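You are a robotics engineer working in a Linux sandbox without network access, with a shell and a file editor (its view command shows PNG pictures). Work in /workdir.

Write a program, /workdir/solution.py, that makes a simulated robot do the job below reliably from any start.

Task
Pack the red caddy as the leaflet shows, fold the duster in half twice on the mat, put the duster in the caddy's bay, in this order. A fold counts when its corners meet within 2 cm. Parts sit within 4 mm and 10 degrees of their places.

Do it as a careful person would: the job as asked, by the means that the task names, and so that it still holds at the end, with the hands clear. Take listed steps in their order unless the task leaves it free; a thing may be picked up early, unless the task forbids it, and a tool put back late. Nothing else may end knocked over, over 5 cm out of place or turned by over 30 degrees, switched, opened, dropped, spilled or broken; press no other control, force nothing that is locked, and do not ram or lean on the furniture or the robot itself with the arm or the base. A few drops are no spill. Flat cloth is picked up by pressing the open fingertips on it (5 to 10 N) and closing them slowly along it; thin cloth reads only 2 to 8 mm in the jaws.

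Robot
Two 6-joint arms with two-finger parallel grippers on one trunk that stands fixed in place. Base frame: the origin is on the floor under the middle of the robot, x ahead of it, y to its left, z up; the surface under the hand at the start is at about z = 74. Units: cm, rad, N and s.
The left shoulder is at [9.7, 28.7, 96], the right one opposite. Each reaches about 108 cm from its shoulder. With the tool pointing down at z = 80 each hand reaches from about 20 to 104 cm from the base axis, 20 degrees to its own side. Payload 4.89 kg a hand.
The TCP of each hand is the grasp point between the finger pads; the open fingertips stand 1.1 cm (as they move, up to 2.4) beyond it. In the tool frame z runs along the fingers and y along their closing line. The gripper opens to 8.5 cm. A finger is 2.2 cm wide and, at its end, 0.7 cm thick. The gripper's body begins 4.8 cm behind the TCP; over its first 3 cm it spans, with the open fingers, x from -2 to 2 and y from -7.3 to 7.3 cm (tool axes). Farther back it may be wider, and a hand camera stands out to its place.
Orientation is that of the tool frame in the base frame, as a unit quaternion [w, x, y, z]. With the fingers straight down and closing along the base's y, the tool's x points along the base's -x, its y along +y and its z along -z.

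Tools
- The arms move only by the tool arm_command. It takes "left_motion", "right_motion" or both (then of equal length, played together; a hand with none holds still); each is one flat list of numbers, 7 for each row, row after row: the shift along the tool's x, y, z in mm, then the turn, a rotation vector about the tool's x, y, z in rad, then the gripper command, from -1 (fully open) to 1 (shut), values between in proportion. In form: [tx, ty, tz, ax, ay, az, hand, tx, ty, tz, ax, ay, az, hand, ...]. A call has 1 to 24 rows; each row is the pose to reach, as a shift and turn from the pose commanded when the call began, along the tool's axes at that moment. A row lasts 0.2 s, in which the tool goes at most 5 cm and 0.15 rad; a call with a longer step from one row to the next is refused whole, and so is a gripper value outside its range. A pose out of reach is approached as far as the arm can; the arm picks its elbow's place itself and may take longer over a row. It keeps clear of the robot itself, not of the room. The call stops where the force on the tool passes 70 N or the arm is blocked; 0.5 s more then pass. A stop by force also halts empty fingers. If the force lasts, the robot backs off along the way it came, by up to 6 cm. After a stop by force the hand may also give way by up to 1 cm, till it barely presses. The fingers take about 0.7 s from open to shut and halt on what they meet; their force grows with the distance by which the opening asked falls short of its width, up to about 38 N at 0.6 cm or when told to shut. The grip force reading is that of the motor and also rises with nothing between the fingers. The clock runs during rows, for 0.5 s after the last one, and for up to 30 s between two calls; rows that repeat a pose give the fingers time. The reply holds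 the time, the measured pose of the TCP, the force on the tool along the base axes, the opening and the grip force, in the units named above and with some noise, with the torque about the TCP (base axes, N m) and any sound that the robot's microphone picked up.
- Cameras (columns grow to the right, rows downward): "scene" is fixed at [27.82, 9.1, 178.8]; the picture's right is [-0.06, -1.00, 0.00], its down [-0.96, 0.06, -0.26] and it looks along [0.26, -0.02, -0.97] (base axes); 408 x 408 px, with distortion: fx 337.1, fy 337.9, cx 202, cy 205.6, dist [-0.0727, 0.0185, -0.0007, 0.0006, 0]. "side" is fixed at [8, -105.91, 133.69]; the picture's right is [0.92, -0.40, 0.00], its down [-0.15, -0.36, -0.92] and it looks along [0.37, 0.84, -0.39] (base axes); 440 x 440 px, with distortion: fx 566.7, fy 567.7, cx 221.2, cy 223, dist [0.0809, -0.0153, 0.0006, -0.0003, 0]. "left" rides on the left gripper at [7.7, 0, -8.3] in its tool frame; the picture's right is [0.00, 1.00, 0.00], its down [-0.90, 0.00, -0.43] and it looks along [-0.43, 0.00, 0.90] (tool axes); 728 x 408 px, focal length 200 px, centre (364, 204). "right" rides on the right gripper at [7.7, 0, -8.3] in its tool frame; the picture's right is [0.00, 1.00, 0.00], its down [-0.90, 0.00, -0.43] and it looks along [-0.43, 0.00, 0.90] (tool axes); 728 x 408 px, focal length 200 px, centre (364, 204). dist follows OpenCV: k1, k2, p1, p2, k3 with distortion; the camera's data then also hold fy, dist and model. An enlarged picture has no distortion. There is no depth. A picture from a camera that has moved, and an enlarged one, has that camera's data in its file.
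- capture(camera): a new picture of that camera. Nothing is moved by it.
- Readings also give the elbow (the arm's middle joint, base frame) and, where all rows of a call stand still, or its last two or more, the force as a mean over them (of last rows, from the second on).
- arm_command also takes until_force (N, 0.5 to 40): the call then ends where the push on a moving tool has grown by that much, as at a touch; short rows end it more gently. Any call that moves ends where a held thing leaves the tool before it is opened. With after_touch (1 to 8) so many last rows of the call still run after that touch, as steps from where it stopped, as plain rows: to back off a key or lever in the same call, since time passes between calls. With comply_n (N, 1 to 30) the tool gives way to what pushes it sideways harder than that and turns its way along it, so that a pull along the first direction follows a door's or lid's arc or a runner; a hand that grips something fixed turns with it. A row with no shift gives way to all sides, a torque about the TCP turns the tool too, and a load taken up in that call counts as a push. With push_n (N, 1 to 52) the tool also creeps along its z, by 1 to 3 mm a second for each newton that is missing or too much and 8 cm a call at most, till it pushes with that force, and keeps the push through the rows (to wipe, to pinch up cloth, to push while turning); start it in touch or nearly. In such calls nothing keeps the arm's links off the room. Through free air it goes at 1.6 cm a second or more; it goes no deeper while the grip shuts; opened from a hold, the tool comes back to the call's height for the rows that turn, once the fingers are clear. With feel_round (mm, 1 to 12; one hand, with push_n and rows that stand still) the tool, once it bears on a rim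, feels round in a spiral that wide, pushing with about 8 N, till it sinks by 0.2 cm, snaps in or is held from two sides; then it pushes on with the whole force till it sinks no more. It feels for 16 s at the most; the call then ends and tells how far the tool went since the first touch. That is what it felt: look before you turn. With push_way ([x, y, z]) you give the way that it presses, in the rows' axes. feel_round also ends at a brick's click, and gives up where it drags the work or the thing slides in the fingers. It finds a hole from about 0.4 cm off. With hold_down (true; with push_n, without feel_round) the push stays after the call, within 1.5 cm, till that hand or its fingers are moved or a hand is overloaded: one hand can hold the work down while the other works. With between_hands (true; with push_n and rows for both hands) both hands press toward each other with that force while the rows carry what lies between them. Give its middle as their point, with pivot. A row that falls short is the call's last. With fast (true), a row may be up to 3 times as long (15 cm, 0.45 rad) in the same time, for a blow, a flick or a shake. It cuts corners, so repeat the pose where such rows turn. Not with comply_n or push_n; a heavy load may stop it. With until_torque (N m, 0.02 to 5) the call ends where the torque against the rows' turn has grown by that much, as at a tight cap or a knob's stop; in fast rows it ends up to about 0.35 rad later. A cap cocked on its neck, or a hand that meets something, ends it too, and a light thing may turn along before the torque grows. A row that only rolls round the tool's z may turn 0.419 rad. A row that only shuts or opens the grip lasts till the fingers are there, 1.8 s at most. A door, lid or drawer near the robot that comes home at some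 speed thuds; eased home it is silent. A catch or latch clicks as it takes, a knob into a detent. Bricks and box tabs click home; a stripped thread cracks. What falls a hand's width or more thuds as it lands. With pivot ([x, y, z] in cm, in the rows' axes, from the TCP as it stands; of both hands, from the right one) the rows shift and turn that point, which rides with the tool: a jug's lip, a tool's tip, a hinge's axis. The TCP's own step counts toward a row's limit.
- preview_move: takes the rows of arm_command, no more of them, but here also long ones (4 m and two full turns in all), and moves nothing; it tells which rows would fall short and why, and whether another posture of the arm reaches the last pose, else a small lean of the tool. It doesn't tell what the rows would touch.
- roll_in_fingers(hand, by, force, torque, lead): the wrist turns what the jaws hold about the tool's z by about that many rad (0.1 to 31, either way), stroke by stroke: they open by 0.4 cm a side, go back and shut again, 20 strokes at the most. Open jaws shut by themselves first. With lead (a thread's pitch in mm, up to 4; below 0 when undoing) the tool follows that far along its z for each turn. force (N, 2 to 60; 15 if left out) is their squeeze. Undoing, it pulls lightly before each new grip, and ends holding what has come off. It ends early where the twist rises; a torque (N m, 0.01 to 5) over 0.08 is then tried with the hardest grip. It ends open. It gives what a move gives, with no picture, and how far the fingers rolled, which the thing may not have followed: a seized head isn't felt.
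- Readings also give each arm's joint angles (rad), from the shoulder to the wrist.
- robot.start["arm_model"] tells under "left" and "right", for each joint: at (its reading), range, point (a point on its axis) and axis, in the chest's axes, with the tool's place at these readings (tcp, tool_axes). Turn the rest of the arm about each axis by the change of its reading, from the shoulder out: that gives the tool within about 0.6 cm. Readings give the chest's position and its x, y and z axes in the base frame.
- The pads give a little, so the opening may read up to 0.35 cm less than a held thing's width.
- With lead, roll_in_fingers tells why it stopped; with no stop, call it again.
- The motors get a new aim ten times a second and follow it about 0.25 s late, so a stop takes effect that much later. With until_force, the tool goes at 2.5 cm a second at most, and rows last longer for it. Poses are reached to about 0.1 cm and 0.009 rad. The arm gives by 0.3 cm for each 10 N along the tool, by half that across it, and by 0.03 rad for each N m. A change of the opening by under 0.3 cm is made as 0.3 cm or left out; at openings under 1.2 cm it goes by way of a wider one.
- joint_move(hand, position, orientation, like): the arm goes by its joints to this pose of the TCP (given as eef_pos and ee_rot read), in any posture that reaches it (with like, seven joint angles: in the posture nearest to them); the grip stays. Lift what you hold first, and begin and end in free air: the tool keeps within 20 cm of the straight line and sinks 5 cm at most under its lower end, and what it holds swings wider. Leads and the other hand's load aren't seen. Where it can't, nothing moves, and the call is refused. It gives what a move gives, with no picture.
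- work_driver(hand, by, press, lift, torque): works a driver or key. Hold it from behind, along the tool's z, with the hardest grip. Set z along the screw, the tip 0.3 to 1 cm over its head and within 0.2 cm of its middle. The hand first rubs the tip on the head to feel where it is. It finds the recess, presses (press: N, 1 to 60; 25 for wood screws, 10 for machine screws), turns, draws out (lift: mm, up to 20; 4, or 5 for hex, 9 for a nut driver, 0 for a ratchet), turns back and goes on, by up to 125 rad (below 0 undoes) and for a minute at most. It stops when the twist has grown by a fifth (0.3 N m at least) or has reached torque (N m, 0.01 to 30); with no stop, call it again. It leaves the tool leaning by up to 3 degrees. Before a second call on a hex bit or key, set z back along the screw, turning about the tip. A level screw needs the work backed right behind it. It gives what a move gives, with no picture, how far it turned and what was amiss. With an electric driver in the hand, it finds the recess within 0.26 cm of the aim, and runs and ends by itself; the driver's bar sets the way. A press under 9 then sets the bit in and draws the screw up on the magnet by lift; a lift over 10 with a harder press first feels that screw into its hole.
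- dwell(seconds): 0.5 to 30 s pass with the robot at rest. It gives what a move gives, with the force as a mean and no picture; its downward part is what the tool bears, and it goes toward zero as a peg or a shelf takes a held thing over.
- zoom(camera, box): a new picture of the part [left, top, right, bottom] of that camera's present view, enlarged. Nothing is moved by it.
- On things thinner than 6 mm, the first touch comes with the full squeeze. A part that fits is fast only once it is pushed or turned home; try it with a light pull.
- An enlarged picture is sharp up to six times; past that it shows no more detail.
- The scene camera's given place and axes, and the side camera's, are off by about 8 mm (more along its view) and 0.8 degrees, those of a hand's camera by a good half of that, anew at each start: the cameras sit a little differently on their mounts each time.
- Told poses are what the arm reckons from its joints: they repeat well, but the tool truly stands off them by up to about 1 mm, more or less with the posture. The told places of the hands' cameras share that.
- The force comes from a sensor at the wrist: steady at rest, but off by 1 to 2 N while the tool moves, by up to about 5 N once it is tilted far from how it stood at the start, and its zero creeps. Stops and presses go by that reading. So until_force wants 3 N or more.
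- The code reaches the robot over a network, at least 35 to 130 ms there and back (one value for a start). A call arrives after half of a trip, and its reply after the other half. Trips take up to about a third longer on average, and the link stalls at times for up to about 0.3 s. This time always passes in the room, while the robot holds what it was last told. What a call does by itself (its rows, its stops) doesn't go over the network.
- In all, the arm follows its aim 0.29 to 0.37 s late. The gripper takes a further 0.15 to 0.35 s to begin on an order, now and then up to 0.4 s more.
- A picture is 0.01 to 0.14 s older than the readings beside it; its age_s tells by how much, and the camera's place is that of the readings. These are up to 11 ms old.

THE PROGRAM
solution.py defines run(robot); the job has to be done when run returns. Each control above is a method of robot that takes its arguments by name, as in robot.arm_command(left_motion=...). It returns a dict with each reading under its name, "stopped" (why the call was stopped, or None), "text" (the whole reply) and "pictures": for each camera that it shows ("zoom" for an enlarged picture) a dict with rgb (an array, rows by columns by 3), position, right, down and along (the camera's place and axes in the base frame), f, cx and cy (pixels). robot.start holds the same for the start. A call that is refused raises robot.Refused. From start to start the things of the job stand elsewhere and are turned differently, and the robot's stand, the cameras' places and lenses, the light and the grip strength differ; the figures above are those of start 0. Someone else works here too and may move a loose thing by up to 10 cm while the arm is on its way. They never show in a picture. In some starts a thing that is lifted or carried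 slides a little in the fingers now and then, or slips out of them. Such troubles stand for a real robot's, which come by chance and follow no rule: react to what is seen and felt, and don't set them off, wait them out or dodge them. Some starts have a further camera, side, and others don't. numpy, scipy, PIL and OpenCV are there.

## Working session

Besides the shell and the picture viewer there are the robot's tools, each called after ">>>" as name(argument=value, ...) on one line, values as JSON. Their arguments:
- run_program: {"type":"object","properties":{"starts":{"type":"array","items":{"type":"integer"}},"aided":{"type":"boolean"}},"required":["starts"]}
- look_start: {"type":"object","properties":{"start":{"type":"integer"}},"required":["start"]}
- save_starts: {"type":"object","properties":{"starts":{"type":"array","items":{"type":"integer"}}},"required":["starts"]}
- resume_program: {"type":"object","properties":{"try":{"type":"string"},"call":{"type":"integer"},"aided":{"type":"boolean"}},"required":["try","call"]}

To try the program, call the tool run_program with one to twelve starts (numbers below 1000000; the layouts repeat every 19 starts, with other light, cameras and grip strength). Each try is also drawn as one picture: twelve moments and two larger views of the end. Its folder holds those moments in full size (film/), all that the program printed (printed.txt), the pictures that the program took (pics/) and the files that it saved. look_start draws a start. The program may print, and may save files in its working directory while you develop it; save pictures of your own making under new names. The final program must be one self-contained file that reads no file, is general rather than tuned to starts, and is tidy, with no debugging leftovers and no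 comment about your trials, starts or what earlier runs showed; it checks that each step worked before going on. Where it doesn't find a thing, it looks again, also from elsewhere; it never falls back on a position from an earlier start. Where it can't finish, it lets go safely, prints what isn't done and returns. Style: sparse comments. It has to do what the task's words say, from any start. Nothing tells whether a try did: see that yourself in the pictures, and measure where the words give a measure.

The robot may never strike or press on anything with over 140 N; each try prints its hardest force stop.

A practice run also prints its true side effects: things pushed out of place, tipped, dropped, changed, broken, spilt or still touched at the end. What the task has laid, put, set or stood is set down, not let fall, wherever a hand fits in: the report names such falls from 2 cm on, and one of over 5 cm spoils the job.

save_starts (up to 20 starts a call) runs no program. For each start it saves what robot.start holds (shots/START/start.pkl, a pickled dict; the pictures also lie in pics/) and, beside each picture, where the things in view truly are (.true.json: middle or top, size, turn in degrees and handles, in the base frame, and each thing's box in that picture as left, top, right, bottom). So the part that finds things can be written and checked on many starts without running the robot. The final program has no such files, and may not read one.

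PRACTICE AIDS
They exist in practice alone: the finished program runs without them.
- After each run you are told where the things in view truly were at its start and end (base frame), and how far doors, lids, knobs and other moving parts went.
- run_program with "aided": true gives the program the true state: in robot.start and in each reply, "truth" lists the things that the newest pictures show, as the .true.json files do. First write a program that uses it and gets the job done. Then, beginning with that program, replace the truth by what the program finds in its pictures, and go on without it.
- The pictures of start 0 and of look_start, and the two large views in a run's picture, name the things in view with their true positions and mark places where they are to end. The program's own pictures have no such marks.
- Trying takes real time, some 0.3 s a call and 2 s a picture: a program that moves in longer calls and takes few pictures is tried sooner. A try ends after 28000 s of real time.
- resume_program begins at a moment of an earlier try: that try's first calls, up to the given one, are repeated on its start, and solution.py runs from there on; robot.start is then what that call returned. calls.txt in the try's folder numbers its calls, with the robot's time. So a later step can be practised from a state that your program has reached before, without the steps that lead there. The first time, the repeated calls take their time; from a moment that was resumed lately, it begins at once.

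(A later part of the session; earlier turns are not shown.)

View /workdir/w/a.png

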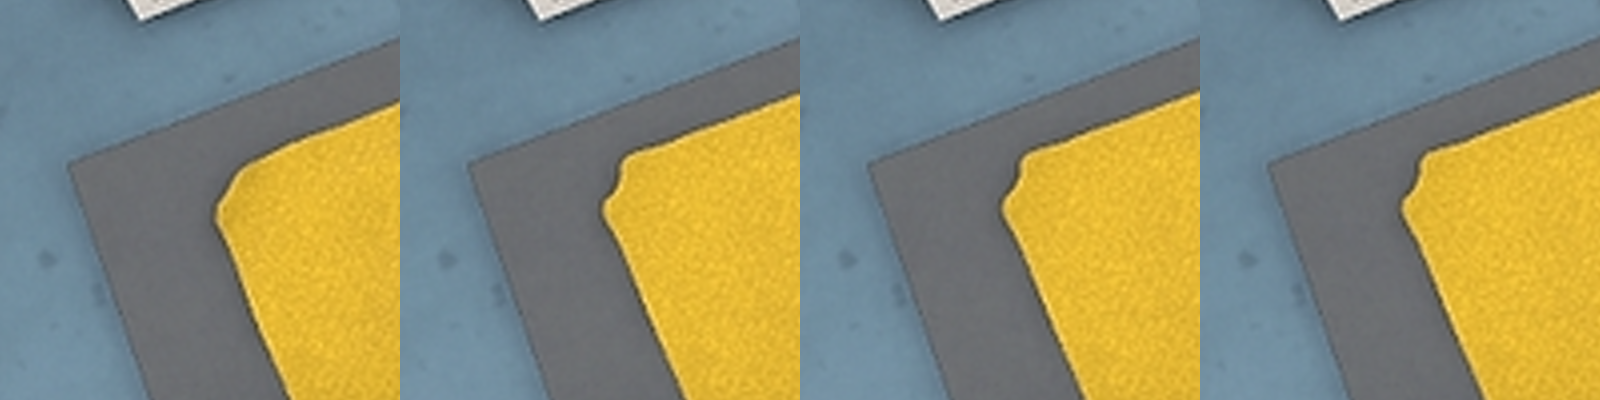

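```bash
cd /workdir; wc -l src/*.py; cat src/motion.py
```

```text
   248 src/cloth.py
   331 src/cloth_old.py
    58 src/dbg.py
    16 src/e1.py
    37 src/e10.py
    47 src/e11.py
    26 src/e12.py
    35 src/e13.py
    26 src/e14.py
    19 src/e15.py
    21 src/e16.py
    49 src/e17.py
    63 src/e18.py
    25 src/e19.py
    25 src/e2.py
    23 src/e20.py
    22 src/e21.py
    56 src/e22.py
    40 src/e23.py
    32 src/e24.py
    72 src/e25.py
    26 src/e26.py
    30 src/e27.py
    64 src/e28.py
    52 src/e29.py
    21 src/e3.py
    14 src/e4.py
    19 src/e5.py
    25 src/e6.py
    15 src/e7.py
    62 src/e8.py
    51 src/e9.py
   106 src/edges.py
    29 src/exp1.py
    27 src/exp10.py
    29 src/exp11.py
    48 src/exp12.py
    17 src/exp13.py
    83 src/exp14.py
    51 src/exp2.py
    24 src/exp3.py
    38 src/exp4.py
    42 src/exp5.py
    27 src/exp6.py
    30 src/exp7.py
    61 src/exp8.py
    53 src/exp9.py
   100 src/explib.py
    32 src/explib2.py
    33 src/explib3.py
    20 src/explib4.py
    38 src/explib5.py
   232 src/fold.py
    69 src/job.py
    84 src/mat.py
   231 src/motion.py
   103 src/outline.py
   381 src/pack.py
    14 src/pack0.py
   171 src/things.py
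   153 src/things_old.py
   117 src/view.py
  4093 total
import re
from functools import cached_property, lru_cache
from itertools import product

import numpy as np
import cv2
from scipy.ndimage import gaussian_filter1d, maximum_filter1d
from scipy.optimize import least_squares
from scipy.spatial.transform import Rotation
from scipy.stats import theilslopes

UP = np.array([0.0, 0.0, 1.0])
FULL_OPEN = 8.5
ARM_LENGTH, WRIST_OFFSET, WRIST_LINK, WRIST_TO_TCP = 81.7, 13.4, 10.0, 24.2


def log(*words):  #DBG
    with open('log.txt', 'a') as file:  #DBG
        print(*words, file=file)  #DBG
  #DBG
  #DBG
class Failed(Exception):
    pass


def unit(v):
    v = np.asarray(v, float)
    return v / max(np.linalg.norm(v), 1e-9)


def norm(v):
    return float(np.linalg.norm(v))


def at(xy, z):
    return np.array([xy[0], xy[1], z], float)


def heading(angle):
    return np.array([np.cos(angle), np.sin(angle), 0.0])


def bearing(v):
    return float(np.arctan2(v[1], v[0]))


def wrap(angle, period=2 * np.pi):
    return (angle + period / 2) % period - period / 2


def turn(rotvec):
    return Rotation.from_rotvec(rotvec).as_matrix()


def rotvec(matrix):
    return Rotation.from_matrix(matrix).as_rotvec()


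def tool_down(yaw, lean=0.0):
    """Tool axes with the fingers down; lean > 0 swings them away from the camera's side."""
    return turn(UP * yaw) @ turn([0, -lean, 0]) @ np.diag([-1.0, 1.0, -1.0])


def tip_length(opening):
    """How far the fingertips stand beyond the TCP."""
    return np.sqrt(5.715 ** 2 - (opening / 2 - 0.5) ** 2) - 3.28


class Arm:
    def __init__(self, rig, name):
        self.rig, self.name = rig, name
        self.width = FULL_OPEN
        self.side = 1 if name == 'left' else -1
        joints = np.array(rig.reply['arm_model'][name]['point'], float)
        self.shoulder = joints[0] + rig.reply['chest position']
        self.sync()

    def read(self, key):
        return np.array(self.rig.reply[f'{self.name}_{key}'], float)

    def measured(self):
        w, x, y, z = self.read('ee_rot')
        return self.read('eef_pos'), Rotation.from_quat([x, y, z, w]).as_matrix()

    def sync(self):
        self.pos, self.rot = self.measured()

    @property
    def opening(self):
        return float(self.read('opening'))

    def radial(self, pos):
        """Bearing of the arm's plane when the wrist is over pos."""
        out = (pos - self.shoulder)[:2]
        return bearing(out) + self.side * np.arcsin(min(1, WRIST_OFFSET / norm(out)))

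    def slack(self, pos, rot):
        """Reach to spare at this tool pose."""
        wrist = pos - WRIST_TO_TCP * rot[:, 2]
        across = heading(self.radial(wrist) + np.pi / 2)
        span = wrist - WRIST_LINK * unit(np.cross(rot[:, 2], across)) - self.shoulder
        return ARM_LENGTH - norm(span - across * (span @ across))

    def within_reach(self, pos, rot, spare=2.0):
        pos = np.array(pos, float)
        for _ in range(80):
            if self.slack(pos, rot) >= spare:
                break
            pos -= at(unit((pos - self.shoulder)[:2]), 0)
        return pos

    def roll(self, pos, rot):
        """Turn of the wrist's last joint from its middle."""
        wrist = pos - WRIST_TO_TCP * rot[:, 2]
        link = unit(np.cross(rot[:, 2], heading(self.radial(wrist) + np.pi / 2)))
        return float(np.arctan2(link @ rot[:, 1], -link @ rot[:, 0]))

    def leaning(self, tip, rot, spare=2.0, most=1.2):
        """The pose that holds the shut fingertips at `tip`, leaned outward as far as the reach asks."""
        axis = heading(self.radial(tip) - np.pi / 2)
        for lean in np.arange(0, most, 0.04):
            leaned = turn(axis * lean) @ rot
            pos = tip - leaned[:, 2] * tip_length(0)
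            if self.slack(pos, leaned) >= spare:
                break
        return dict(pos=pos, rot=leaned)

    def hull(self, pos, rot):
        """Balls (x, y, z, radius) that cover the hand, its camera, the wrist and the forearm."""
        x, y, z = rot.T
        wrist = pos - WRIST_TO_TCP * z
        across = heading(self.radial(wrist) + np.pi / 2)
        knee = wrist - WRIST_LINK * unit(np.cross(z, across))
        cuff = knee + self.side * WRIST_OFFSET * across
        span = cuff - self.shoulder
        rise = np.sqrt(max(41 ** 2 - span @ span / 4, 0))
        elbow = self.shoulder + span * 0.52 + rise * unit(np.cross(span, across))
        rods = [(pos + 1.5 * z, pos - 4 * z, 2.0), (pos - 7 * z - 3.5 * y, pos - 7 * z + 3.5 * y, 2.7),
                (pos - 9 * z, wrist - 2 * z, 4.4), (pos + 7.7 * x - 9.5 * z, pos + 4 * x - 13 * z, 2.7),
                (wrist, knee, 4.5), (knee, cuff, 5.5), (cuff, elbow, 5.5)]
        return np.array([[*(a + (b - a) * t), radius] for a, b, radius in rods
                         for t in np.linspace(0, 1, int(norm(b - a) / radius) + 2)])

    def rows(self, poses):
        out = []
        for pos, rot, width in poses:
            out += [*(10 * self.rot.T @ (pos - self.pos)), *rotvec(self.rot.T @ rot),
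                    np.clip(1 - 2 * width / FULL_OPEN, -1, 1)]
        return [round(float(v), 5) for v in out]

    def line(self, pos=None, rot=None, width=None, step=4.5, count=None, start=None):
        p0, r0, w0 = start or (self.pos, self.rot, self.width)
        p1 = p0 if pos is None else np.asarray(pos, float)
        r1 = r0 if rot is None else rot
        w1 = w0 if width is None else width
        roll = 0.0
        if norm(rotvec(r0.T @ r1)) > 1.5:
            roll = self.roll(p1, r1) - self.roll(p0, r0)
        swing = rotvec(r0.T @ r1 @ turn(-UP * roll))
        count = max(count or 1, int(np.ceil(max(norm(p1 - p0) / step, (norm(swing) + abs(roll)) / 0.145))))
        return [(p0 + (p1 - p0) * t, r0 @ turn(swing * t) @ turn(UP * roll * t), w0 + (w1 - w0) * t)
                for t in np.arange(1, count + 1) / count]

    def play(self, poses, **options):
        return self.rig.play({self: poses}, **options)

    def path(self, *legs):
        poses = []
        for leg in legs:
            poses += self.line(**leg, start=poses[-1] if poses else None)
        return poses

    def follow(self, *legs, **options):
        return self.play(self.path(*legs), **options)

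    def move(self, pos=None, rot=None, width=None, step=4.5, count=None, hold=0, **options):
        poses = self.line(pos, rot, width, step, count)
        return self.play(poses + poses[-1:] * hold, **options)


class Rig:
    def __init__(self, robot):
        self.robot = robot
        self.reply = robot.start
        self.left, self.right = Arm(self, 'left'), Arm(self, 'right')
        self.soft_work = False

    def clearance(self, left, right):
        a, b = self.left.hull(*left[:2]), self.right.hull(*right[:2])
        return float((np.linalg.norm(a[:, None, :3] - b[:, :3], axis=2) - a[:, None, 3] - b[:, 3]).min())

    def in_step(self, legs):
        """Poses for several arms that pass each of their legs at the same time."""
        plans = {arm: [] for arm in legs}
        for stage in zip(*legs.values()):
            starts = [poses[-1] if poses else None for poses in plans.values()]
            count = max(len(arm.line(**leg, start=start)) for arm, leg, start in zip(legs, stage, starts))
            for arm, leg, start in zip(legs, stage, starts):
                plans[arm] += arm.line(**{**leg, 'count': count}, start=start)
        return plans

    def together(self, legs, **options):
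        return self.play(self.in_step(legs), **options)

    def play(self, plans, **options):
        length, first = max(map(len, plans.values())), 0
        plans = {arm: poses + poses[-1:] * (length - len(poses)) for arm, poses in plans.items()}
        while first < length:
            chunk = {arm: poses[first:first + 24] for arm, poses in plans.items()}
            motions = {f'{arm.name}_motion': arm.rows(poses) for arm, poses in chunk.items()}
            self.reply = self.robot.arm_command(**motions, **options)
            stopped = self.reply['stopped']
            if stopped and 'until_force' not in options and self.soft_work:  #DBG
                log('   STOP', stopped[:90])  #DBG
            let_go = self.soft_work and re.search(r'row (\d+).*held thing left', stopped or '')
            if let_go:
                first = min(first + int(let_go[1]), length - 1)
                for arm in chunk:
                    arm.sync()
                continue
            first += 24
            for arm, poses in chunk.items():
                arm.pos, arm.rot, arm.width = poses[-1]
                if norm(arm.read('eef_pos') - arm.pos) > 0.8 and norm(arm.read('contact_force')) < 10:
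                    stopped = stopped or 'short of its aim'
            if stopped or 'push_n' in options:
                for arm in chunk:
                    arm.sync()
            if stopped:
                return stopped
        return None
```

```bash
cd /workdir; cat src/outline.py src/cloth.py
```

```text
DUSTER_SIDE, CLOTH_LEVEL = 27.8, TABLE + MAT_TOP


def yellow(rgb):
    hsv = cv2.cvtColor(cv2.GaussianBlur(rgb, (0, 0), 0.8), cv2.COLOR_RGB2HSV)
    return ((hsv[..., 0] > 16) & (hsv[..., 0] < 38) & (hsv[..., 1] > 70)).astype(np.uint8)


def flat(angle):
    return heading(angle)[:2]


def leftward(way):
    return np.array([-way[1], way[0]])


class Spot:
    """A point on the duster's edge, with the bearing from it into the cloth."""

    def __init__(self, point, inward):
        self.point, self.inward = np.array(point, float), float(inward)


class Outline:
    """The duster's silhouette, counter-clockwise in even steps."""
    STEP = 0.25

    def __init__(self, points):
        area = cv2.contourArea(points.astype(np.float32), oriented=True)
        points = gaussian_filter1d(points if area > 0 else points[::-1], 1.0, axis=0, mode='wrap')
        closed = np.vstack([points, points[:1]])
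        run = np.r_[0, np.linalg.norm(np.diff(closed, axis=0), axis=1).cumsum()]
        steps = np.arange(0, run[-1], self.STEP)
        self.points = np.stack([np.interp(steps, run, closed[:, i]) for i in (0, 1)], 1)
        moments = cv2.moments(self.points.astype(np.float32))
        self.area, self.centre = abs(area), np.array([moments['m10'], moments['m01']]) / moments['m00']

    def point(self, k, onward=0.0):
        return self.points[(k + np.round(np.divide(onward, self.STEP)).astype(int)) % len(self.points)]

    def nearest(self, point):
        return int(np.linalg.norm(self.points - point, axis=1).argmin())

    def corner(self, k, span=4.0):
        """Inner angle and inward bisector at point k."""
        ahead, behind = self.point(k, span) - self.point(k, 0.5), self.point(k, -span) - self.point(k, -0.5)
        first = np.arctan2(ahead[..., 1], ahead[..., 0])
        angle = (np.arctan2(behind[..., 1], behind[..., 0]) - first) % (2 * np.pi)
        return angle, first + angle / 2

    def spot(self, k, span=3.0):
        return Spot(self.point(k), self.corner(k, span)[1])

    def tips(self, bluntest=2.6):
        index = np.arange(len(self.points))
        bulge = np.linalg.norm(self.points - (self.point(index, 2.0) + self.point(index, -2.0)) / 2, axis=1)
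        bulge[self.corner(index, 2.0)[0] > np.pi] = 0
        peaks = index[(bulge == maximum_filter1d(bulge, 21, mode='wrap')) & (bulge > 0)]
        return [k for k in peaks if self.corner(k)[0] < bluntest]

    def straight(self, k, way, tolerance=0.8):
        """How far the outline runs straight on from point k."""
        for length in np.arange(3, 45, 0.5):
            run = self.point(k, way * np.arange(1, length, 0.5)) - self.point(k, way * 1.0)
            if np.abs(run @ leftward(unit(run[-1]))).max() > tolerance:
                break
        return length - 1

    def ends(self):
        """The two points that lie farthest apart."""
        first = self.nearest(self.points[np.linalg.norm(self.points - self.centre, axis=1).argmax()])
        second = int(np.linalg.norm(self.points - self.points[first], axis=1).argmax())
        return int(np.linalg.norm(self.points - self.points[second], axis=1).argmax()), second

    def apex(self):
        """The point farthest from the line between the ends."""
        first, second = (self.point(k) for k in self.ends())
        return int(np.abs((self.points - first) @ leftward(unit(second - first))).argmax())

    def quadrangle(self, yaw):
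        """Corners of the quadrangle that fits the straight parts, seen along yaw: far left, near left, near right, far right."""
        centre, _, angle = cv2.minAreaRect(self.points.astype(np.float32))
        pose = np.array([*centre, yaw + wrap(np.radians(angle) - yaw, np.pi / 2)])
        points = local(pose, self.points)
        half, lines = np.abs(points).max(0), []
        for axis, sign in ((0, 1), (1, 1), (0, -1), (1, -1)):
            on = points[(sign * points[:, axis] > 0.3 * half[axis]) & (np.abs(points[:, 1 - axis]) < 0.7 * half[1 - axis])]
            slope, offset = theilslopes(on[:, axis], on[:, 1 - axis], method='joint')[:2] if len(on) > 4 else (0, sign * half[axis])
            lines.append([*np.roll([1, -slope], axis), offset])
        pairs = np.stack([lines, np.roll(lines, -1, 0)], 1)
        return place(pose, np.linalg.solve(pairs[..., :2], pairs[..., 2:])[..., 0])

    def frame(self, yaw):
        """Middle of that quadrangle and its directions ahead and to the left."""
        q = self.quadrangle(yaw)
        return q.mean(0), unit(q[0] + q[3] - q[1] - q[2]), unit(q[0] + q[1] - q[2] - q[3])

    def leaves(self, origin, way):
        """Where a ray from inside leaves the silhouette."""
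        offset = self.points - origin
        return self.points[(np.abs(offset @ leftward(way)) + 100 * (offset @ way < 0)).argmin()]


# Ways to pinch a tip: turn of the closing line from the tip's bisector, opening, and how far inside.
ALONG, ACROSS, WIDE, BROAD = (0.0, 3.2, 1.1), (np.pi / 2, 3.4, 1.1), (0.0, 5.5, 2.2), (np.pi / 2, 5.5, 2.8)
ON_TOP = (0.0, 6.0, 4.2), (np.pi / 2, 6.0, 4.2)
AT_TIP, AT_HEAP = (ALONG, ACROSS, WIDE, BROAD), (WIDE, BROAD, *ON_TOP)
EMPTY = 0.125


class ClothHands:
    """Pinching, sliding and laying cloth."""

    def __init__(self, job):
        self.job, self.rig = job, job.rig
        self.arms = self.rig.left, self.rig.right
        nearer = np.clip(local(job.mat, (55, job.mat[1])), (-1.8, -3.3), (1.8, 3.3))
        self.site = np.r_[place(job.mat, nearer), job.mat[2]]

    def park(self, arms=None):
        legs = {}
        for arm in arms or self.arms:
            spot = np.array([min(self.site[0] - 8, 58), self.site[1] + arm.side * 40, 99])
            level = tool_down(arm.radial(spot) - np.clip(arm.roll(arm.pos, arm.rot), -1.6, 1.6))
            high = arm.within_reach(at(arm.pos, max(arm.pos[2], 90)), arm.rot)
            legs[arm] = [dict(pos=high), dict(pos=high + (spot - high) * [0.2, 0.6, 0.6]), dict(pos=spot, rot=level)]
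        self.rig.together({arm: leg for arm, leg in legs.items() if norm(leg[-1]['pos'] - arm.pos) > 1} or legs)

    def level(self, point):
        if outside(local(self.job.caddy, point), CADDY_SIZE) < 0:
            return TABLE + BAY_FLOOR
        return CLOTH_LEVEL if outside(local(self.job.mat, point), MAT_SIZE) < 1 else TABLE

    def is_free(self, point, room):
        """Whether fingers that need this much room keep off the caddy's walls and parts."""
        point = local(self.job.caddy, point)
        return outside(point, CADDY_SIZE) > room or outside(point - BAY_PLACE, BAY_SIZE) < -room

    @staticmethod
    def tip(arm):
        return arm.pos + arm.rot[:, 2] * tip_length(0)

    @staticmethod
    def holding(arms):
        return all(arm.opening > EMPTY for arm in arms)

    def aim(self, arm, point, closing, width, away=None, swing=0.0, lean=0.0):
        """Pose that sets both open fingertips round the point; camera and wrist go toward `away` if the wrist allows."""
        def cost(rot):
            roll = arm.roll(at(point, 77), rot)
            toward = 0 if away is None else rot[:2, 0] @ unit(away)
            return 10 * max(0, abs(roll) - 2.7, abs(roll - swing) - 2.6) + 0.2 * abs(roll) - toward

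        upright = min((tool_down(closing + side * np.pi / 2) for side in (1, -1)), key=cost)
        axis = upright[:, 1] * (np.sign(np.cross(UP, at(away, 0)) @ upright[:, 1]) if lean else 1)
        for more in sorted(np.arange(-0.6, 0.61, 0.05), key=abs):
            rot = turn(axis * (lean + more)) @ upright
            pos = at(point, self.level(point) + 1.1 * abs(rot[2, 0])) - rot[:, 2] * tip_length(width)
            if min(arm.slack(pos + height * UP, rot) for height in (0, 3)) > 0.7:
                return dict(pos=pos, rot=rot, width=width)
        return None

    def hover(self, aims, high):
        self.rig.together({arm: [dict(pos=at(arm.pos, max(arm.pos[2], aim['pos'][2] + 3))),
                                 {**aim, 'pos': arm.within_reach(aim['pos'] + high * UP, aim['rot'], 0.7)}] for arm, aim in aims.items()})

    def touch(self, aims, high=8.0):
        self.hover(aims, high)
        self.rig.together({arm: [dict(pos=aim['pos'] + 1.5 * UP, step=3)] for arm, aim in aims.items()})
        self.land(aims)

    def land(self, aims):
        for arm, aim in aims.items():
            arm.move(aim['pos'] - 0.7 * UP, step=0.3, until_force=3)

    def draw(self, shifts, press, lift=4.0):
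        self.rig.together({arm: [dict(pos=arm.pos - press * UP), dict(pos=arm.pos + at(shift, -press), step=0.55), dict(count=2),
                                 dict(pos=arm.pos + at(shift, lift), step=1.5)] for arm, shift in shifts.items()})

    def gather(self, arms, press=0.3, count=6, shift=(0, 0)):
        """Presses the open fingertips down and shuts them along the cloth."""
        legs = {}
        for arm in arms:
            pressed = arm.pos - press * UP
            shut = pressed - arm.rot[:, 2] * (tip_length(0) - tip_length(arm.width)) + at(shift, 0)
            legs[arm] = [dict(pos=pressed), dict(pos=shut, width=0, count=count)]
        self.rig.together(legs)

    def release(self, arms, width=3.0):
        self.rig.together({arm: [dict(width=width), dict(pos=arm.pos - 4 * arm.rot[:, 2], step=1.5),
                                 dict(pos=arm.within_reach(arm.pos - 4 * arm.rot[:, 2] + 4 * UP, arm.rot))] for arm in arms})

    def pinch(self, arm, spot, ways, away=None, swing=0.0):
        for angle, width, inset in ways:
            point = spot.point + inset * flat(spot.inward)
            aim = self.aim(arm, point, spot.inward + angle, width, away, swing)
            if aim is None or not self.is_free(point, width / 2 + 1.3):
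                continue
            self.touch({arm: aim}, 3.5 if norm(self.tip(arm)[:2] - point) < 4 else 9)
            self.gather([arm], count=2)
            arm.move(arm.pos + 2.5 * UP, step=1.3)
            log(f'   pinch {arm.name} {angle:.1f} {width} {inset} w {arm.opening} {self.job.rel(arm)}')  #DBG
            if self.holding([arm]):
                return True
        return False

    def pinch_two(self, spots):
        """Pinches two spots, one with each hand; gives the hands' axes at the pinch, or None."""
        def cost(arms):
            apart = sum(arm.side * spot.point for arm, spot in zip(arms, spots))
            facing = bearing(apart) - np.pi / 2
            poses = {arm: (at(spot.point, 77), tool_down(facing - arm.side * np.pi / 2)) for arm, spot in zip(arms, spots)}
            return (abs(wrap(facing - self.site[2] / 2)) + 0.2 * max(0, 4 - self.rig.clearance(*(poses[arm] for arm in self.arms)))
                    + 0.2 * sum(max(0, 1 - arm.slack(*pose)) for arm, pose in poses.items()))

        first, second = min((self.arms, self.arms[::-1]), key=cost)
        apart = first.side * (spots[0].point - spots[1].point)
        swing = wrap(self.site[2] - bearing(apart) + np.pi / 2)
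        if not self.pinch(first, spots[0], AT_TIP, first.side * apart, swing):
            return None
        upright, lean = {first: first.rot}, np.clip((26 - norm(apart)) / 20, 0, 0.75)
        if lean > 0.05:
            first.move(**first.leaning(self.tip(first), turn(np.cross(UP, at(first.side * unit(apart), 0)) * lean) @ first.rot))
        if not self.pinch(second, spots[1], AT_TIP, second.side * apart, swing):
            first.move(first.pos - 1.8 * UP, step=1)
            return self.release([first])
        upright[second] = second.rot
        return {arm: turn(UP * (bearing(rot[:, 1]) - np.pi / 2)) @ tool_down(0) for arm, rot in upright.items()}

    def lay_by_two(self, spots, centre):
        """Hangs the cloth taut between both hands, shakes it out and draws it onto the mat; gives the place of the held edge."""
        upright = self.pinch_two(spots)
        if not upright:
            return None
        left, right = (self.tip(arm)[:2] for arm in self.arms)
        middle, gap, facing = (left + right) / 2, max(norm(left - right), 21), bearing(left - right) - np.pi / 2
        way = -1 if (centre - middle) @ flat(facing) > 0 else 1
        swing, top = wrap(self.site[2] - facing), DUSTER_SIDE + 2

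        def stage(xy, height, gap, share=1.0, **pace):
            side = heading(facing + swing * share + np.pi / 2) * gap / 2
            return {arm: dict(**arm.leaning(at(xy, CLOTH_LEVEL + height) + arm.side * side, turn(UP * swing * share) @ upright[arm]), **pace)
                    for arm in self.arms}

        def go(stages, **options):
            return self.rig.together({arm: [s[arm] for s in stages] for arm in self.arms}, **options)

        def along(distance):
            return place(self.site, [way * distance, np.interp(distance, (-12, 4), (3, 0))])

        lifted, start = middle + 0.7 * (centre - middle), along(-17)
        stages = [stage(lifted, share * top, gap, 0, step=3) for share in (0.7, 1)]
        stages += [stage(lifted + (start - lifted) * t, top, gap, t) for t in np.linspace(0, 1, 2 + int(abs(swing) / 0.3))[1:]]
        go(stages + stages[-1:] * 2)
        go([stage(start, top, 33.5, step=0.4)], until_force=3)
        gap = norm(self.tip(self.arms[0]) - self.tip(self.arms[1])) - 0.8
        log(f'   taut {gap:.1f} way {way} {[a.opening for a in self.arms]}')  #DBG
        diagonal = gap > 29
        go([stage(start, top, gap)])
        if self.holding(self.arms):
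            go([stage(along(s - 16), top + 2, gap, step=14) for s in (-3, -3, 7, 7, -3, -3, 7, 7, 0, 0, 0, 0, 0)], fast=True)
        if not self.holding(self.arms):
            log('   LOST')  #DBG
            empty, other = sorted(self.arms, key=lambda arm: arm.opening)
            self.park([empty])
            return self.draw_out(other, self.tip(other)) if self.holding([other]) else None
        landing = ((-12, 17, 3), (4, 5, 3), (9, 2.5, 2), (8.5, 0.7, 1)) if diagonal else ((-17, top - 2.5, 2.5), (-7, top - 7, 2.5), (8, 8, 3), (14.5, 2.5, 2), (14.5, 0.7, 1))
        go([stage(along(distance), height, gap, step=step) for distance, height, step in landing])
        self.release(self.arms)
        return along(landing[-1][0])

    def arm_for(self, point):
        return max(self.arms, key=lambda arm: min(2, arm.slack(at(point, 78), tool_down(0))) + 0.02 * arm.side * (local(self.site, point)[1] + 10))

    def lay_by_one(self, spot, ways, centre):
        arm = self.arm_for(spot.point)
        return self.draw_out(arm, centre) if self.pinch(arm, spot, ways) else None

    def draw_out(self, arm, centre):
        """Hangs the cloth from one hand and draws it out across the mat; gives the place of the held end."""
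        start, end = place(self.site, [10 * arm.side, 22]), place(self.site, [-9 * arm.side, -13])
        way, rot = unit(end - start), tool_down(bearing(arm.rot[:, 1]) - np.pi / 2)
        swing = np.clip(arm.roll(at(start, 110), rot), -2.2, 2.2) - arm.roll(at(start, 110), rot)
        arm.follow(dict(**arm.leaning(at(centre, 100), rot), step=3), *(
            dict(**arm.leaning(at(xy, CLOTH_LEVEL + height), turn(-UP * swing) @ rot), step=step, count=count) for xy, height, step, count in
            ((start, 39, 4, 1), (start, 39, 4, 3), (start + 7 * way, 32, 2.5, 1), (end - 8 * way, 7, 3, 1), (end + way, 3, 2, 1), (end, 0.8, 1, 1))))
        self.release([arm])
        return end

    def lay_doubled(self, way, swing=0.0, drop=11.3, run=5.0):
        """Lifts the ridge that both hands hold until its two halves hang, and draws them out flat behind it."""
        self.rig.together({arm: [dict(count=2)] for arm in self.arms})
        log('   ridge', [a.opening for a in self.arms])  #DBG
        if not self.holding(self.arms):
            self.release(self.arms)
            return False
        tips, rots = {arm: self.tip(arm)[:2] for arm in self.arms}, {arm: arm.rot for arm in self.arms}
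        middle, over = sum(tips.values()) / 2, np.cross(UP, at(way, 0))

        def go(*stages):
            legs = {arm: [] for arm in self.arms}
            for (xy, height, share, tilt, step), arm in product(stages, self.arms):
                spin = turn(UP * swing * share)
                tip = at(xy, CLOTH_LEVEL + height) + spin @ at(tips[arm] - middle, 0)
                legs[arm].append(dict(**arm.leaning(tip, turn(over * tilt) @ spin @ rots[arm], 1.0), step=step))
            self.rig.together(legs)

        end = self.site[:2] + (drop / 2 - 1) * way
        start = end - (drop + run) * way
        go((middle, drop + 5, 0, 0, 1.5), *((middle + (start - middle) * t, drop + 5, t, 0, 2.5) for t in (0.5, 1, 1, 1)))
        self.job.show('   hang')  #DBG
        go((start, drop + 1.5, 1, 0, 1.5), ((start + end) / 2, drop / 2 + 1.2, 1, 0.3, 1.5), (end, 1.6, 1, 0.7, 1.5))
        held = self.holding(self.arms)
        self.job.show(f'   laid {[a.opening for a in self.arms]}')  #DBG
        self.release(self.arms, 2.4)
        return held

    def iron(self, strokes):
        """Comes down on tips from outside, which uncurls them, and draws them out; strokes holds a tip and its goal for each arm."""
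        aims, ends = {}, {}
        for arm, (tip, goal) in strokes.items():
            out = -flat(tip.inward)
            aim = self.aim(arm, goal, tip.inward, 0.0, out)
            if aim and self.is_free(goal, 1.8):
                ends[arm] = goal - tip.point + 1.3 * out
                aims[arm] = {**aim, 'pos': aim['pos'] - at(ends[arm], 0)}
        if len(aims) == 2 and self.rig.clearance(*((aims[arm]['pos'], aims[arm]['rot']) for arm in self.arms)) < 3:
            for arm in self.arms:
                self.park()
                self.iron({arm: strokes[arm]})
        elif aims:
            above = {arm: aim['pos'] - at(2 * flat(strokes[arm][0].inward), 0) for arm, aim in aims.items()}
            self.hover({arm: {**aim, 'pos': above[arm]} for arm, aim in aims.items()}, 5)
            self.rig.together({arm: [dict(pos=above[arm] + 2.5 * UP, step=2), dict(pos=aim['pos'] + 0.6 * UP, step=0.8)] for arm, aim in aims.items()})
            self.land(aims)
            self.draw({arm: ends[arm] for arm in aims}, 0.0)

    def slide(self, strokes, width=0.0):
        """Presses fingertips on the top layer and slides it; strokes holds a point and a shift for each arm."""
        aims = {}
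        for arm, (point, shift) in strokes.items():
            farther = max((point, point + shift), key=lambda p: norm(p - arm.shoulder[:2]))
            options = (self.aim(arm, farther, bearing(arm.rot[:, 1]) + angle, width, arm.rot[:2, 0]) for angle in (0, 0.6, -0.6, 1.2, -1.2))
            aim = next(filter(None, options), None)
            if aim:
                aims[arm] = {**aim, 'pos': aim['pos'] + at(point - farther, 0)}
        if aims:
            self.touch(aims, 4)
            self.draw({arm: strokes[arm][1] for arm in aims}, 0.12)
```

```bash
cd /workdir; cat src/fold.py src/job.py
```

```text
class Duster:
    """Spreads the duster, folds it twice and puts it away."""

    def __init__(self, job):
        self.job, self.rig, self.hands = job, job.rig, ClothHands(job)
        self.site, self.arms = self.hands.site, self.hands.arms
        self.cameras = {self.rig.left: job.left_camera, self.rig.right: job.hand_camera}
        self.rig.soft_work, self.held = True, None
        self.first_way = flat(0.75 * np.pi)
        self.second_way = leftward(self.first_way)

    def silhouette(self, view):
        blobs = cv2.findContours(yellow(view.rgb), cv2.RETR_EXTERNAL, cv2.CHAIN_APPROX_NONE)[0]
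        outlines = [Outline(view.on_level(blob[:, 0], CLOTH_LEVEL + 0.2)[:, :2]) for blob in blobs
                    if cv2.contourArea(blob) > 150 and in_picture(view, blob[:, 0], 1).all()]
        return max((outline for outline in outlines if 70 < outline.area < 950 and norm(outline.centre - self.site[:2]) < 62),
                   key=lambda outline: outline.area, default=None)

    def look(self, near=None):
        self.hands.park()
        scene = self.job.scene
        outline = self.silhouette(scene.close_up(block(self.site if near is None else near, (24, 24), TABLE, TABLE)))
        for view in () if outline else self.job.sightings():
            rough = self.silhouette(view)
            if rough:
                self.hands.park()
                return self.silhouette(scene.close_up(block(rough.centre, (24, 24), TABLE, TABLE))) or rough
        if not outline:
            raise Failed('the duster was not found')
        return outline

    def unevenness(self, outline):
        """How far the outline is from that of the duster lying flat, in cm."""
        q = outline.quadrangle(self.site[2])
        sides = np.linalg.norm(q - np.roll(q, 1, 0), axis=1)
        border = np.concatenate([np.linspace(a, b, 12, endpoint=False) for a, b in zip(q, np.roll(q, 1, 0))])
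        gaps = np.linalg.norm(border[:, None] - outline.points, axis=2).min(1)
        log(f'   sides {sides.round(1)} gaps {gaps[::12].round(1)} {gaps.max():.1f} skew {norm(q[0] - q[2]) - norm(q[1] - q[3]):.1f}')  #DBG
        return max(0.7 * (DUSTER_SIDE - sides.min()), gaps.max(), 0.45 * abs(norm(q[0] - q[2]) - norm(q[1] - q[3])))

    def iron(self, outline):
        middle, ahead, _ = outline.frame(self.site[2])
        q, diagonals = outline.quadrangle(self.site[2]), bearing(ahead) + np.pi / 4 + np.arange(4) * np.pi / 2
        strokes = []
        for corner, diagonal in zip(q, diagonals):
            out = flat(diagonal)
            tip, goal = outline.leaves(corner - 5 * out, out), middle + out * DUSTER_SIDE / np.sqrt(2)
            strokes.append((Spot(tip, diagonal + np.pi), goal + out * max(0, (tip - goal) @ out)))
        for k in sorted((0, 1), key=lambda k: -norm(q[k] - q[k + 2])):
            self.hands.iron(dict(zip(self.arms, strokes[k::2])))

    def best_edge(self, outline):
        """The two cleanest corners that lie an edge apart."""
        def flaw(k):
            was_held = self.held is not None and (outline.point(k) - outline.centre) @ unit(self.held - outline.centre) > 4
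            return (abs(outline.corner(k)[0] - np.pi / 2) * 4 + 2 * was_held
                    + max(0, 14 - min(outline.straight(k, 1), outline.straight(k, -1))) / 5)

        flaws = {k: flaw(k) for k in outline.tips()}
        pairs = [(flaws[a] + flaws[b] + abs(norm(outline.point(a) - outline.point(b)) - DUSTER_SIDE) / 2, a, b)
                 for a, b in product(flaws, flaws) if a < b and norm(outline.point(a) - outline.point(b)) > 18]
        return [outline.spot(k) for k in min(pairs)[1:]] if pairs else None

    def next_step(self, outline):
        """Names the step that leads on from a heap by way of a kite and a triangle to a square."""
        first, second = (outline.point(k) for k in outline.ends())
        apex = outline.point(outline.apex())
        if outside(local(self.job.mat, outline.centre), MAT_SIZE) > -4 or outside(local(self.job.caddy, outline.points), CADDY_SIZE).min() < -1.5:
            return 'fetch'
        if outline.area > 470 and self.best_edge(outline):
            return 'edge'
        if norm(first - second) < 32:
            return 'tip'
        wide = abs((apex - first) @ leftward(unit(second - first))) > 15
        return 'triangle' if wide and min(norm(apex - first), norm(apex - second)) > 21.5 else 'kite'

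    def open_further(self, outline, step):
        """Does such a step; gives the place where the held part was laid."""
        hands, ends = self.hands, sorted(outline.ends(), key=lambda k: outline.corner(k)[0])
        if step == 'edge':
            return hands.lay_by_two(self.best_edge(outline), outline.centre)
        if step == 'triangle':
            return self.open_triangle(outline.spot(outline.apex(), 6), outline.point(ends[0]))
        if step == 'kite':
            return hands.lay_by_two([outline.spot(k) for k in ends], outline.centre)
        if step == 'tip':
            end = ends[0] if self.held is None else max(ends, key=lambda k: norm(outline.point(k) - self.held))
            return hands.lay_by_one(outline.spot(end), AT_TIP, outline.centre)
        spots = [Spot(point, bearing(outline.centre - point)) for point in outline.points[::4]]
        spots = [spot for spot in spots if hands.is_free(spot.point + 2.5 * flat(spot.inward), 4.6)]
        if not spots:
            raise Failed('the duster lies where it cannot be taken')
        wanted = self.site[:2] if step == 'fetch' else outline.point(outline.apex())
        spot = min(spots, key=lambda spot: norm(spot.point - wanted))
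        return hands.lay_by_one(spot, AT_HEAP if step == 'fetch' else (*ON_TOP, *AT_TIP), outline.centre)

    def open_triangle(self, apex, end):
        """Slides the upper of the two corners at the apex out beyond the lower one, and takes it with one end."""
        out = -flat(apex.inward)
        self.hands.slide({self.hands.arm_for(apex.point): (apex.point - 5 * out, 5.5 * out)})
        outline = self.look()
        corner = int((outline.points @ out).argmax())
        self.job.show(f'   slid {(outline.point(corner) - apex.point) @ out:.1f}')  #DBG
        end = min(outline.ends(), key=lambda k: norm(outline.point(k) - end))
        return self.hands.lay_by_two([outline.spot(corner), outline.spot(end)], outline.centre)

    def spread_out(self, near=None):
        """Gives the outline once the duster lies flat on the mat."""
        steps, ironed = [], 0
        for _ in range(60):
            outline = self.look(near)
            self.job.show(f'round {len(steps)} area {outline.area:.0f}')  #DBG
            on_mat = outside(local(self.job.mat, outline.centre), MAT_SIZE) < -8
            uneven = self.unevenness(outline) if outline.area > 640 and on_mat else np.inf
            if uneven < (0.45, 0.6, 0.7, 0.9)[ironed] + 0.01 * len(steps):
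                return outline
            if ironed < 3 and uneven < (2.6, 2.0, 1.4)[ironed]:
                log('  iron', round(uneven, 2))  #DBG
                self.iron(outline)
                ironed += 1
                continue
            step = self.next_step(outline)
            if steps[-(4 if step == 'edge' else 2):] == [step] * (4 if step == 'edge' else 2):
                step = 'flank'
            log('  ' + step)  #DBG
            steps, ironed = steps + [step], 0
            self.held = self.open_further(outline, step)
            near = outline.centre if self.held is None else None
        raise Failed('the duster could not be spread out')

    def fold_once(self, outline):
        """Lifts the duster by the middles of two edges and lays it down doubled."""
        hands, (middle, _, across) = self.hands, outline.frame(self.site[2])
        swing = wrap(bearing(self.first_way) - np.pi / 2 - bearing(across))
        aims = {arm: hands.aim(arm, outline.leaves(middle, arm.side * across) - arm.side * 1.4 * across,
                               bearing(across) + np.pi / 2, 5.6, arm.side * across, swing) for arm in self.arms}
        if not all(aims.values()):
            return False
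        hands.touch(aims)
        hands.gather(self.arms)
        return hands.lay_doubled(self.first_way, swing)

    def hem_seen(self, hem, way):
        """The outermost edge near this point, as the right hand's camera sees it."""
        view = self.job.hand_camera.close_up(block(hem, (4, 4), CLOTH_LEVEL, CLOTH_LEVEL))
        self.job.keep('hem', view)  #DBG
        steps = np.arange(-3, 3, 0.05)
        points = hem + np.linspace(-3, 3, 9)[:, None, None] * leftward(way) + steps[:, None] * way
        seen = sample(yellow(view.rgb), view.project(np.insert(points, 2, CLOTH_LEVEL, axis=-1)))
        return hem + way * np.percentile(steps[seen.argmax(1)], 70)

    def fold_again(self, outline, push=2.5, redraw=2.2):
        """The same across the strip. Fingers gather only the layer they touch, so the upper hem is pushed back meanwhile."""
        hands, (left, right) = self.hands, self.arms
        middle, way, onward = outline.frame(bearing(self.first_way))
        hem, crease = outline.leaves(middle, -way), outline.leaves(middle, way)

        def aim(arm, edge, inset, lean=0.0, width=5.6):
            return hands.aim(arm, edge - arm.side * way * inset, bearing(onward), width, arm.side * way, lean=lean)

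        at_crease = aim(left, crease, 1.6, 0.35)
        if not (at_crease and aim(right, hem, 0, 0.4) and aim(right, hem, 0)):
            return False
        edge = hem
        for _ in range(3):
            hands.touch({right: aim(right, edge, 1.5)}, 8 if edge is hem else 2)
            hands.draw({right: push * way}, 0.1, 2.5)
            hands.hover({left: at_crease, right: aim(right, edge, 1, 0.4)}, 3)
            edge, before = self.hem_seen(edge, way), edge
            self.job.show(f'  pushed {(edge - before) @ way:.2f}')  #DBG
            if (edge - before) @ way < 0.75:
                break
            push = min(push, (edge - before) @ way + 1.2)
        hands.touch({left: at_crease, right: aim(right, edge, 1.65, 0.4)}, 3)
        hands.gather(self.arms, press=0.25)
        self.job.show(f'  gathered {[a.opening for a in self.arms]}')  #DBG
        if redraw:
            inner = aim(right, edge, 2.6, width=2.2)
            right.follow(dict(pos=right.pos + 0.5 * UP), dict(width=2.2), dict(count=1), {**inner, 'pos': inner['pos'] + 0.9 * UP, 'step': 0.8})
            hands.land({right: inner})
            grip = right.pos + at((0.9 - redraw) * way, 0.3)
            hands.draw({right: -redraw * way}, 0.0, 0.6)
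            right.follow(dict(pos=grip + 0.3 * UP), dict(pos=grip))
            right.move(width=0)
            self.job.show(f'  regripped {[a.opening for a in self.arms]}')  #DBG
        return hands.lay_doubled(onward)

    def put_in_bay(self, outline, high=4.2):
        """Draws the folded duster by its second crease over the rim, low enough for it to stay flat."""
        hands, arm, caddy = self.hands, self.rig.right, self.job.caddy
        middle, way, _ = outline.frame(bearing(self.second_way))
        bay, inward = place(caddy, BAY_PLACE), flat(caddy[2] - np.pi / 2)
        swing = wrap(bearing(inward) - bearing(way))
        aim = hands.aim(arm, outline.leaves(middle, way) - 2.3 * way, bearing(way), 6.0, swing=swing)
        if aim is None:
            return False
        aim['rot'] = turn(np.cross(UP, at(way, 0)) * 0.06) @ aim['rot']
        hands.touch({arm: aim})
        hands.gather([arm], count=7, shift=-2.6 * way)
        log('   carry', arm.opening)  #DBG
        if not hands.holding([arm]):
            hands.release([arm])
            return False
        start, rot = hands.tip(arm)[:2], arm.rot
        knots = np.array([start, start + 6 * way, bay - 14 * inward, bay - 6 * inward])

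        def leg(xy, height, share=1.0):
            return dict(**arm.leaning(at(xy, CLOTH_LEVEL + height), turn(UP * swing * share) @ rot), step=1.5)

        curve = [leg([(1 - t) ** 3, 3 * t * (1 - t) ** 2, 3 * t * t * (1 - t), t ** 3] @ knots, min(high, 1.5 + 5 * t), t)
                 for t in np.linspace(0, 1, 9)[1:]]
        landing = [leg(bay + along * inward, height) for along, height in ((0, high), (3, high - 1), (4.5, 1.5), (3, 0.6))]
        arm.follow(leg(start + way, 1.5, 0), *curve, *landing)
        hands.release([arm])
        return True

    def peek(self, corners):
        """Close pictures of corners from outside, where the layers' edges show; corners holds a Spot for each arm."""
        legs = {}
        for arm, corner in corners.items():
            level = self.hands.level(corner.point)
            rots = [tool_down(corner.inward + aside) for aside in (0, 0.3, -0.3, 0.6, -0.6)]
            poses = [(arm.within_reach(at(corner.point, level + 6), rot, 1.0), rot) for rot in rots]
            pos, rot = next((pose for pose in poses if abs(arm.roll(*pose)) < 2.75), poses[-1])
            high = level + (6 if norm(arm.pos - pos) < 9 and norm(rotvec(arm.rot.T @ rot)) < 0.8 else 14)
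            legs[arm] = [dict(pos=arm.within_reach(at(arm.pos, max(arm.pos[2], high)), arm.rot, 0.7)),
                         dict(pos=arm.within_reach(at(pos, high), rot, 1.0), rot=rot, width=FULL_OPEN), dict(pos=pos), dict(count=1)]
        self.rig.together(legs)
        return [self.cameras[arm].close_up(block(corner.point + 1.5 * flat(corner.inward), (4.5, 4.5), CLOTH_LEVEL, CLOTH_LEVEL + 0.5))
                for arm, corner in corners.items()]


class Job:
    def __init__(self, robot):
        self.rig = Rig(robot)
        self.scene, self.hand_camera = Camera(self.rig, 'scene'), Camera(self.rig, 'right', self.rig.right)
        self.left_camera = Camera(self.rig, 'left', self.rig.left)
        self.caddy = self.mat = None
        self.packer = Packer(self)

    def stand_aside(self, arm):
        arm.follow(dict(pos=at(arm.pos, max(arm.pos[2], 104))), dict(pos=[36, arm.side * 60, 106], rot=tool_down(0)))

    def sightings(self):
        """Pictures of the table, the cheapest first."""
        if self.caddy is not None:
            self.packer.look_from_above(self.caddy, 28)
        yield self.hand_camera.whole()
        yield self.scene.whole()
        self.stand_aside(self.rig.right)
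        yield self.scene.whole()
        for spot in ((55, -30), (75, -30), (60, 0)):
            self.rig.right.move([*spot, 108], tool_down(0), hold=1)
            yield self.hand_camera.whole()

    def find_caddy(self):
        for view in self.sightings():
            caddy = spot_caddy(view)
            if caddy is None:
                continue
            self.packer.look_from_above(caddy, 28, caddy[2])
            self.caddy = spot_caddy(self.hand_camera.whole())
            if self.caddy is not None:
                return
        raise Failed('the caddy was not found')

    def find_mat(self):
        for aside in (28, 0, -28):
            self.packer.look_from_above(place(self.caddy, (0, aside)), 32, width=0.0)
            self.mat = spot_mat(self.hand_camera.whole(), self.caddy)
            if self.mat is not None:
                return
        raise Failed('the mat was not found')

    def pack_caddy(self):
        self.find_caddy()
        home = self.caddy
        self.packer.slide_caddy(self.packer.nearest_workplace())
        self.packer.calibrate()
        self.find_mat()
        log('mat', self.mat, 'home', home)  #DBG
        self.packer.pack_all()
        self.packer.slide_caddy(home)

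    def truth(self):  #DBG
        return {t['name']: t for t in self.rig.reply.get('truth', [])}  #DBG

    def note(self, tag, part):  #DBG
        t = self.truth().get(part.name)  #DBG
        log(part.name[:8], tag, 't', self.rig.reply['clock'], 'w', self.rig.right.opening, f'lean {tilt(self.rig.right.rot):.2f}', part.pos.round(2), *([(t['centre'] - part.pos).round(2), t['yaw'], t['tilt']] if t else []))  #DBG


def run(robot):
    job = Job(robot)
    try:
        job.stand_aside(job.rig.left)
        job.pack_caddy()
    except Failed as trouble:
        print(f'Not done: {trouble}.')
```

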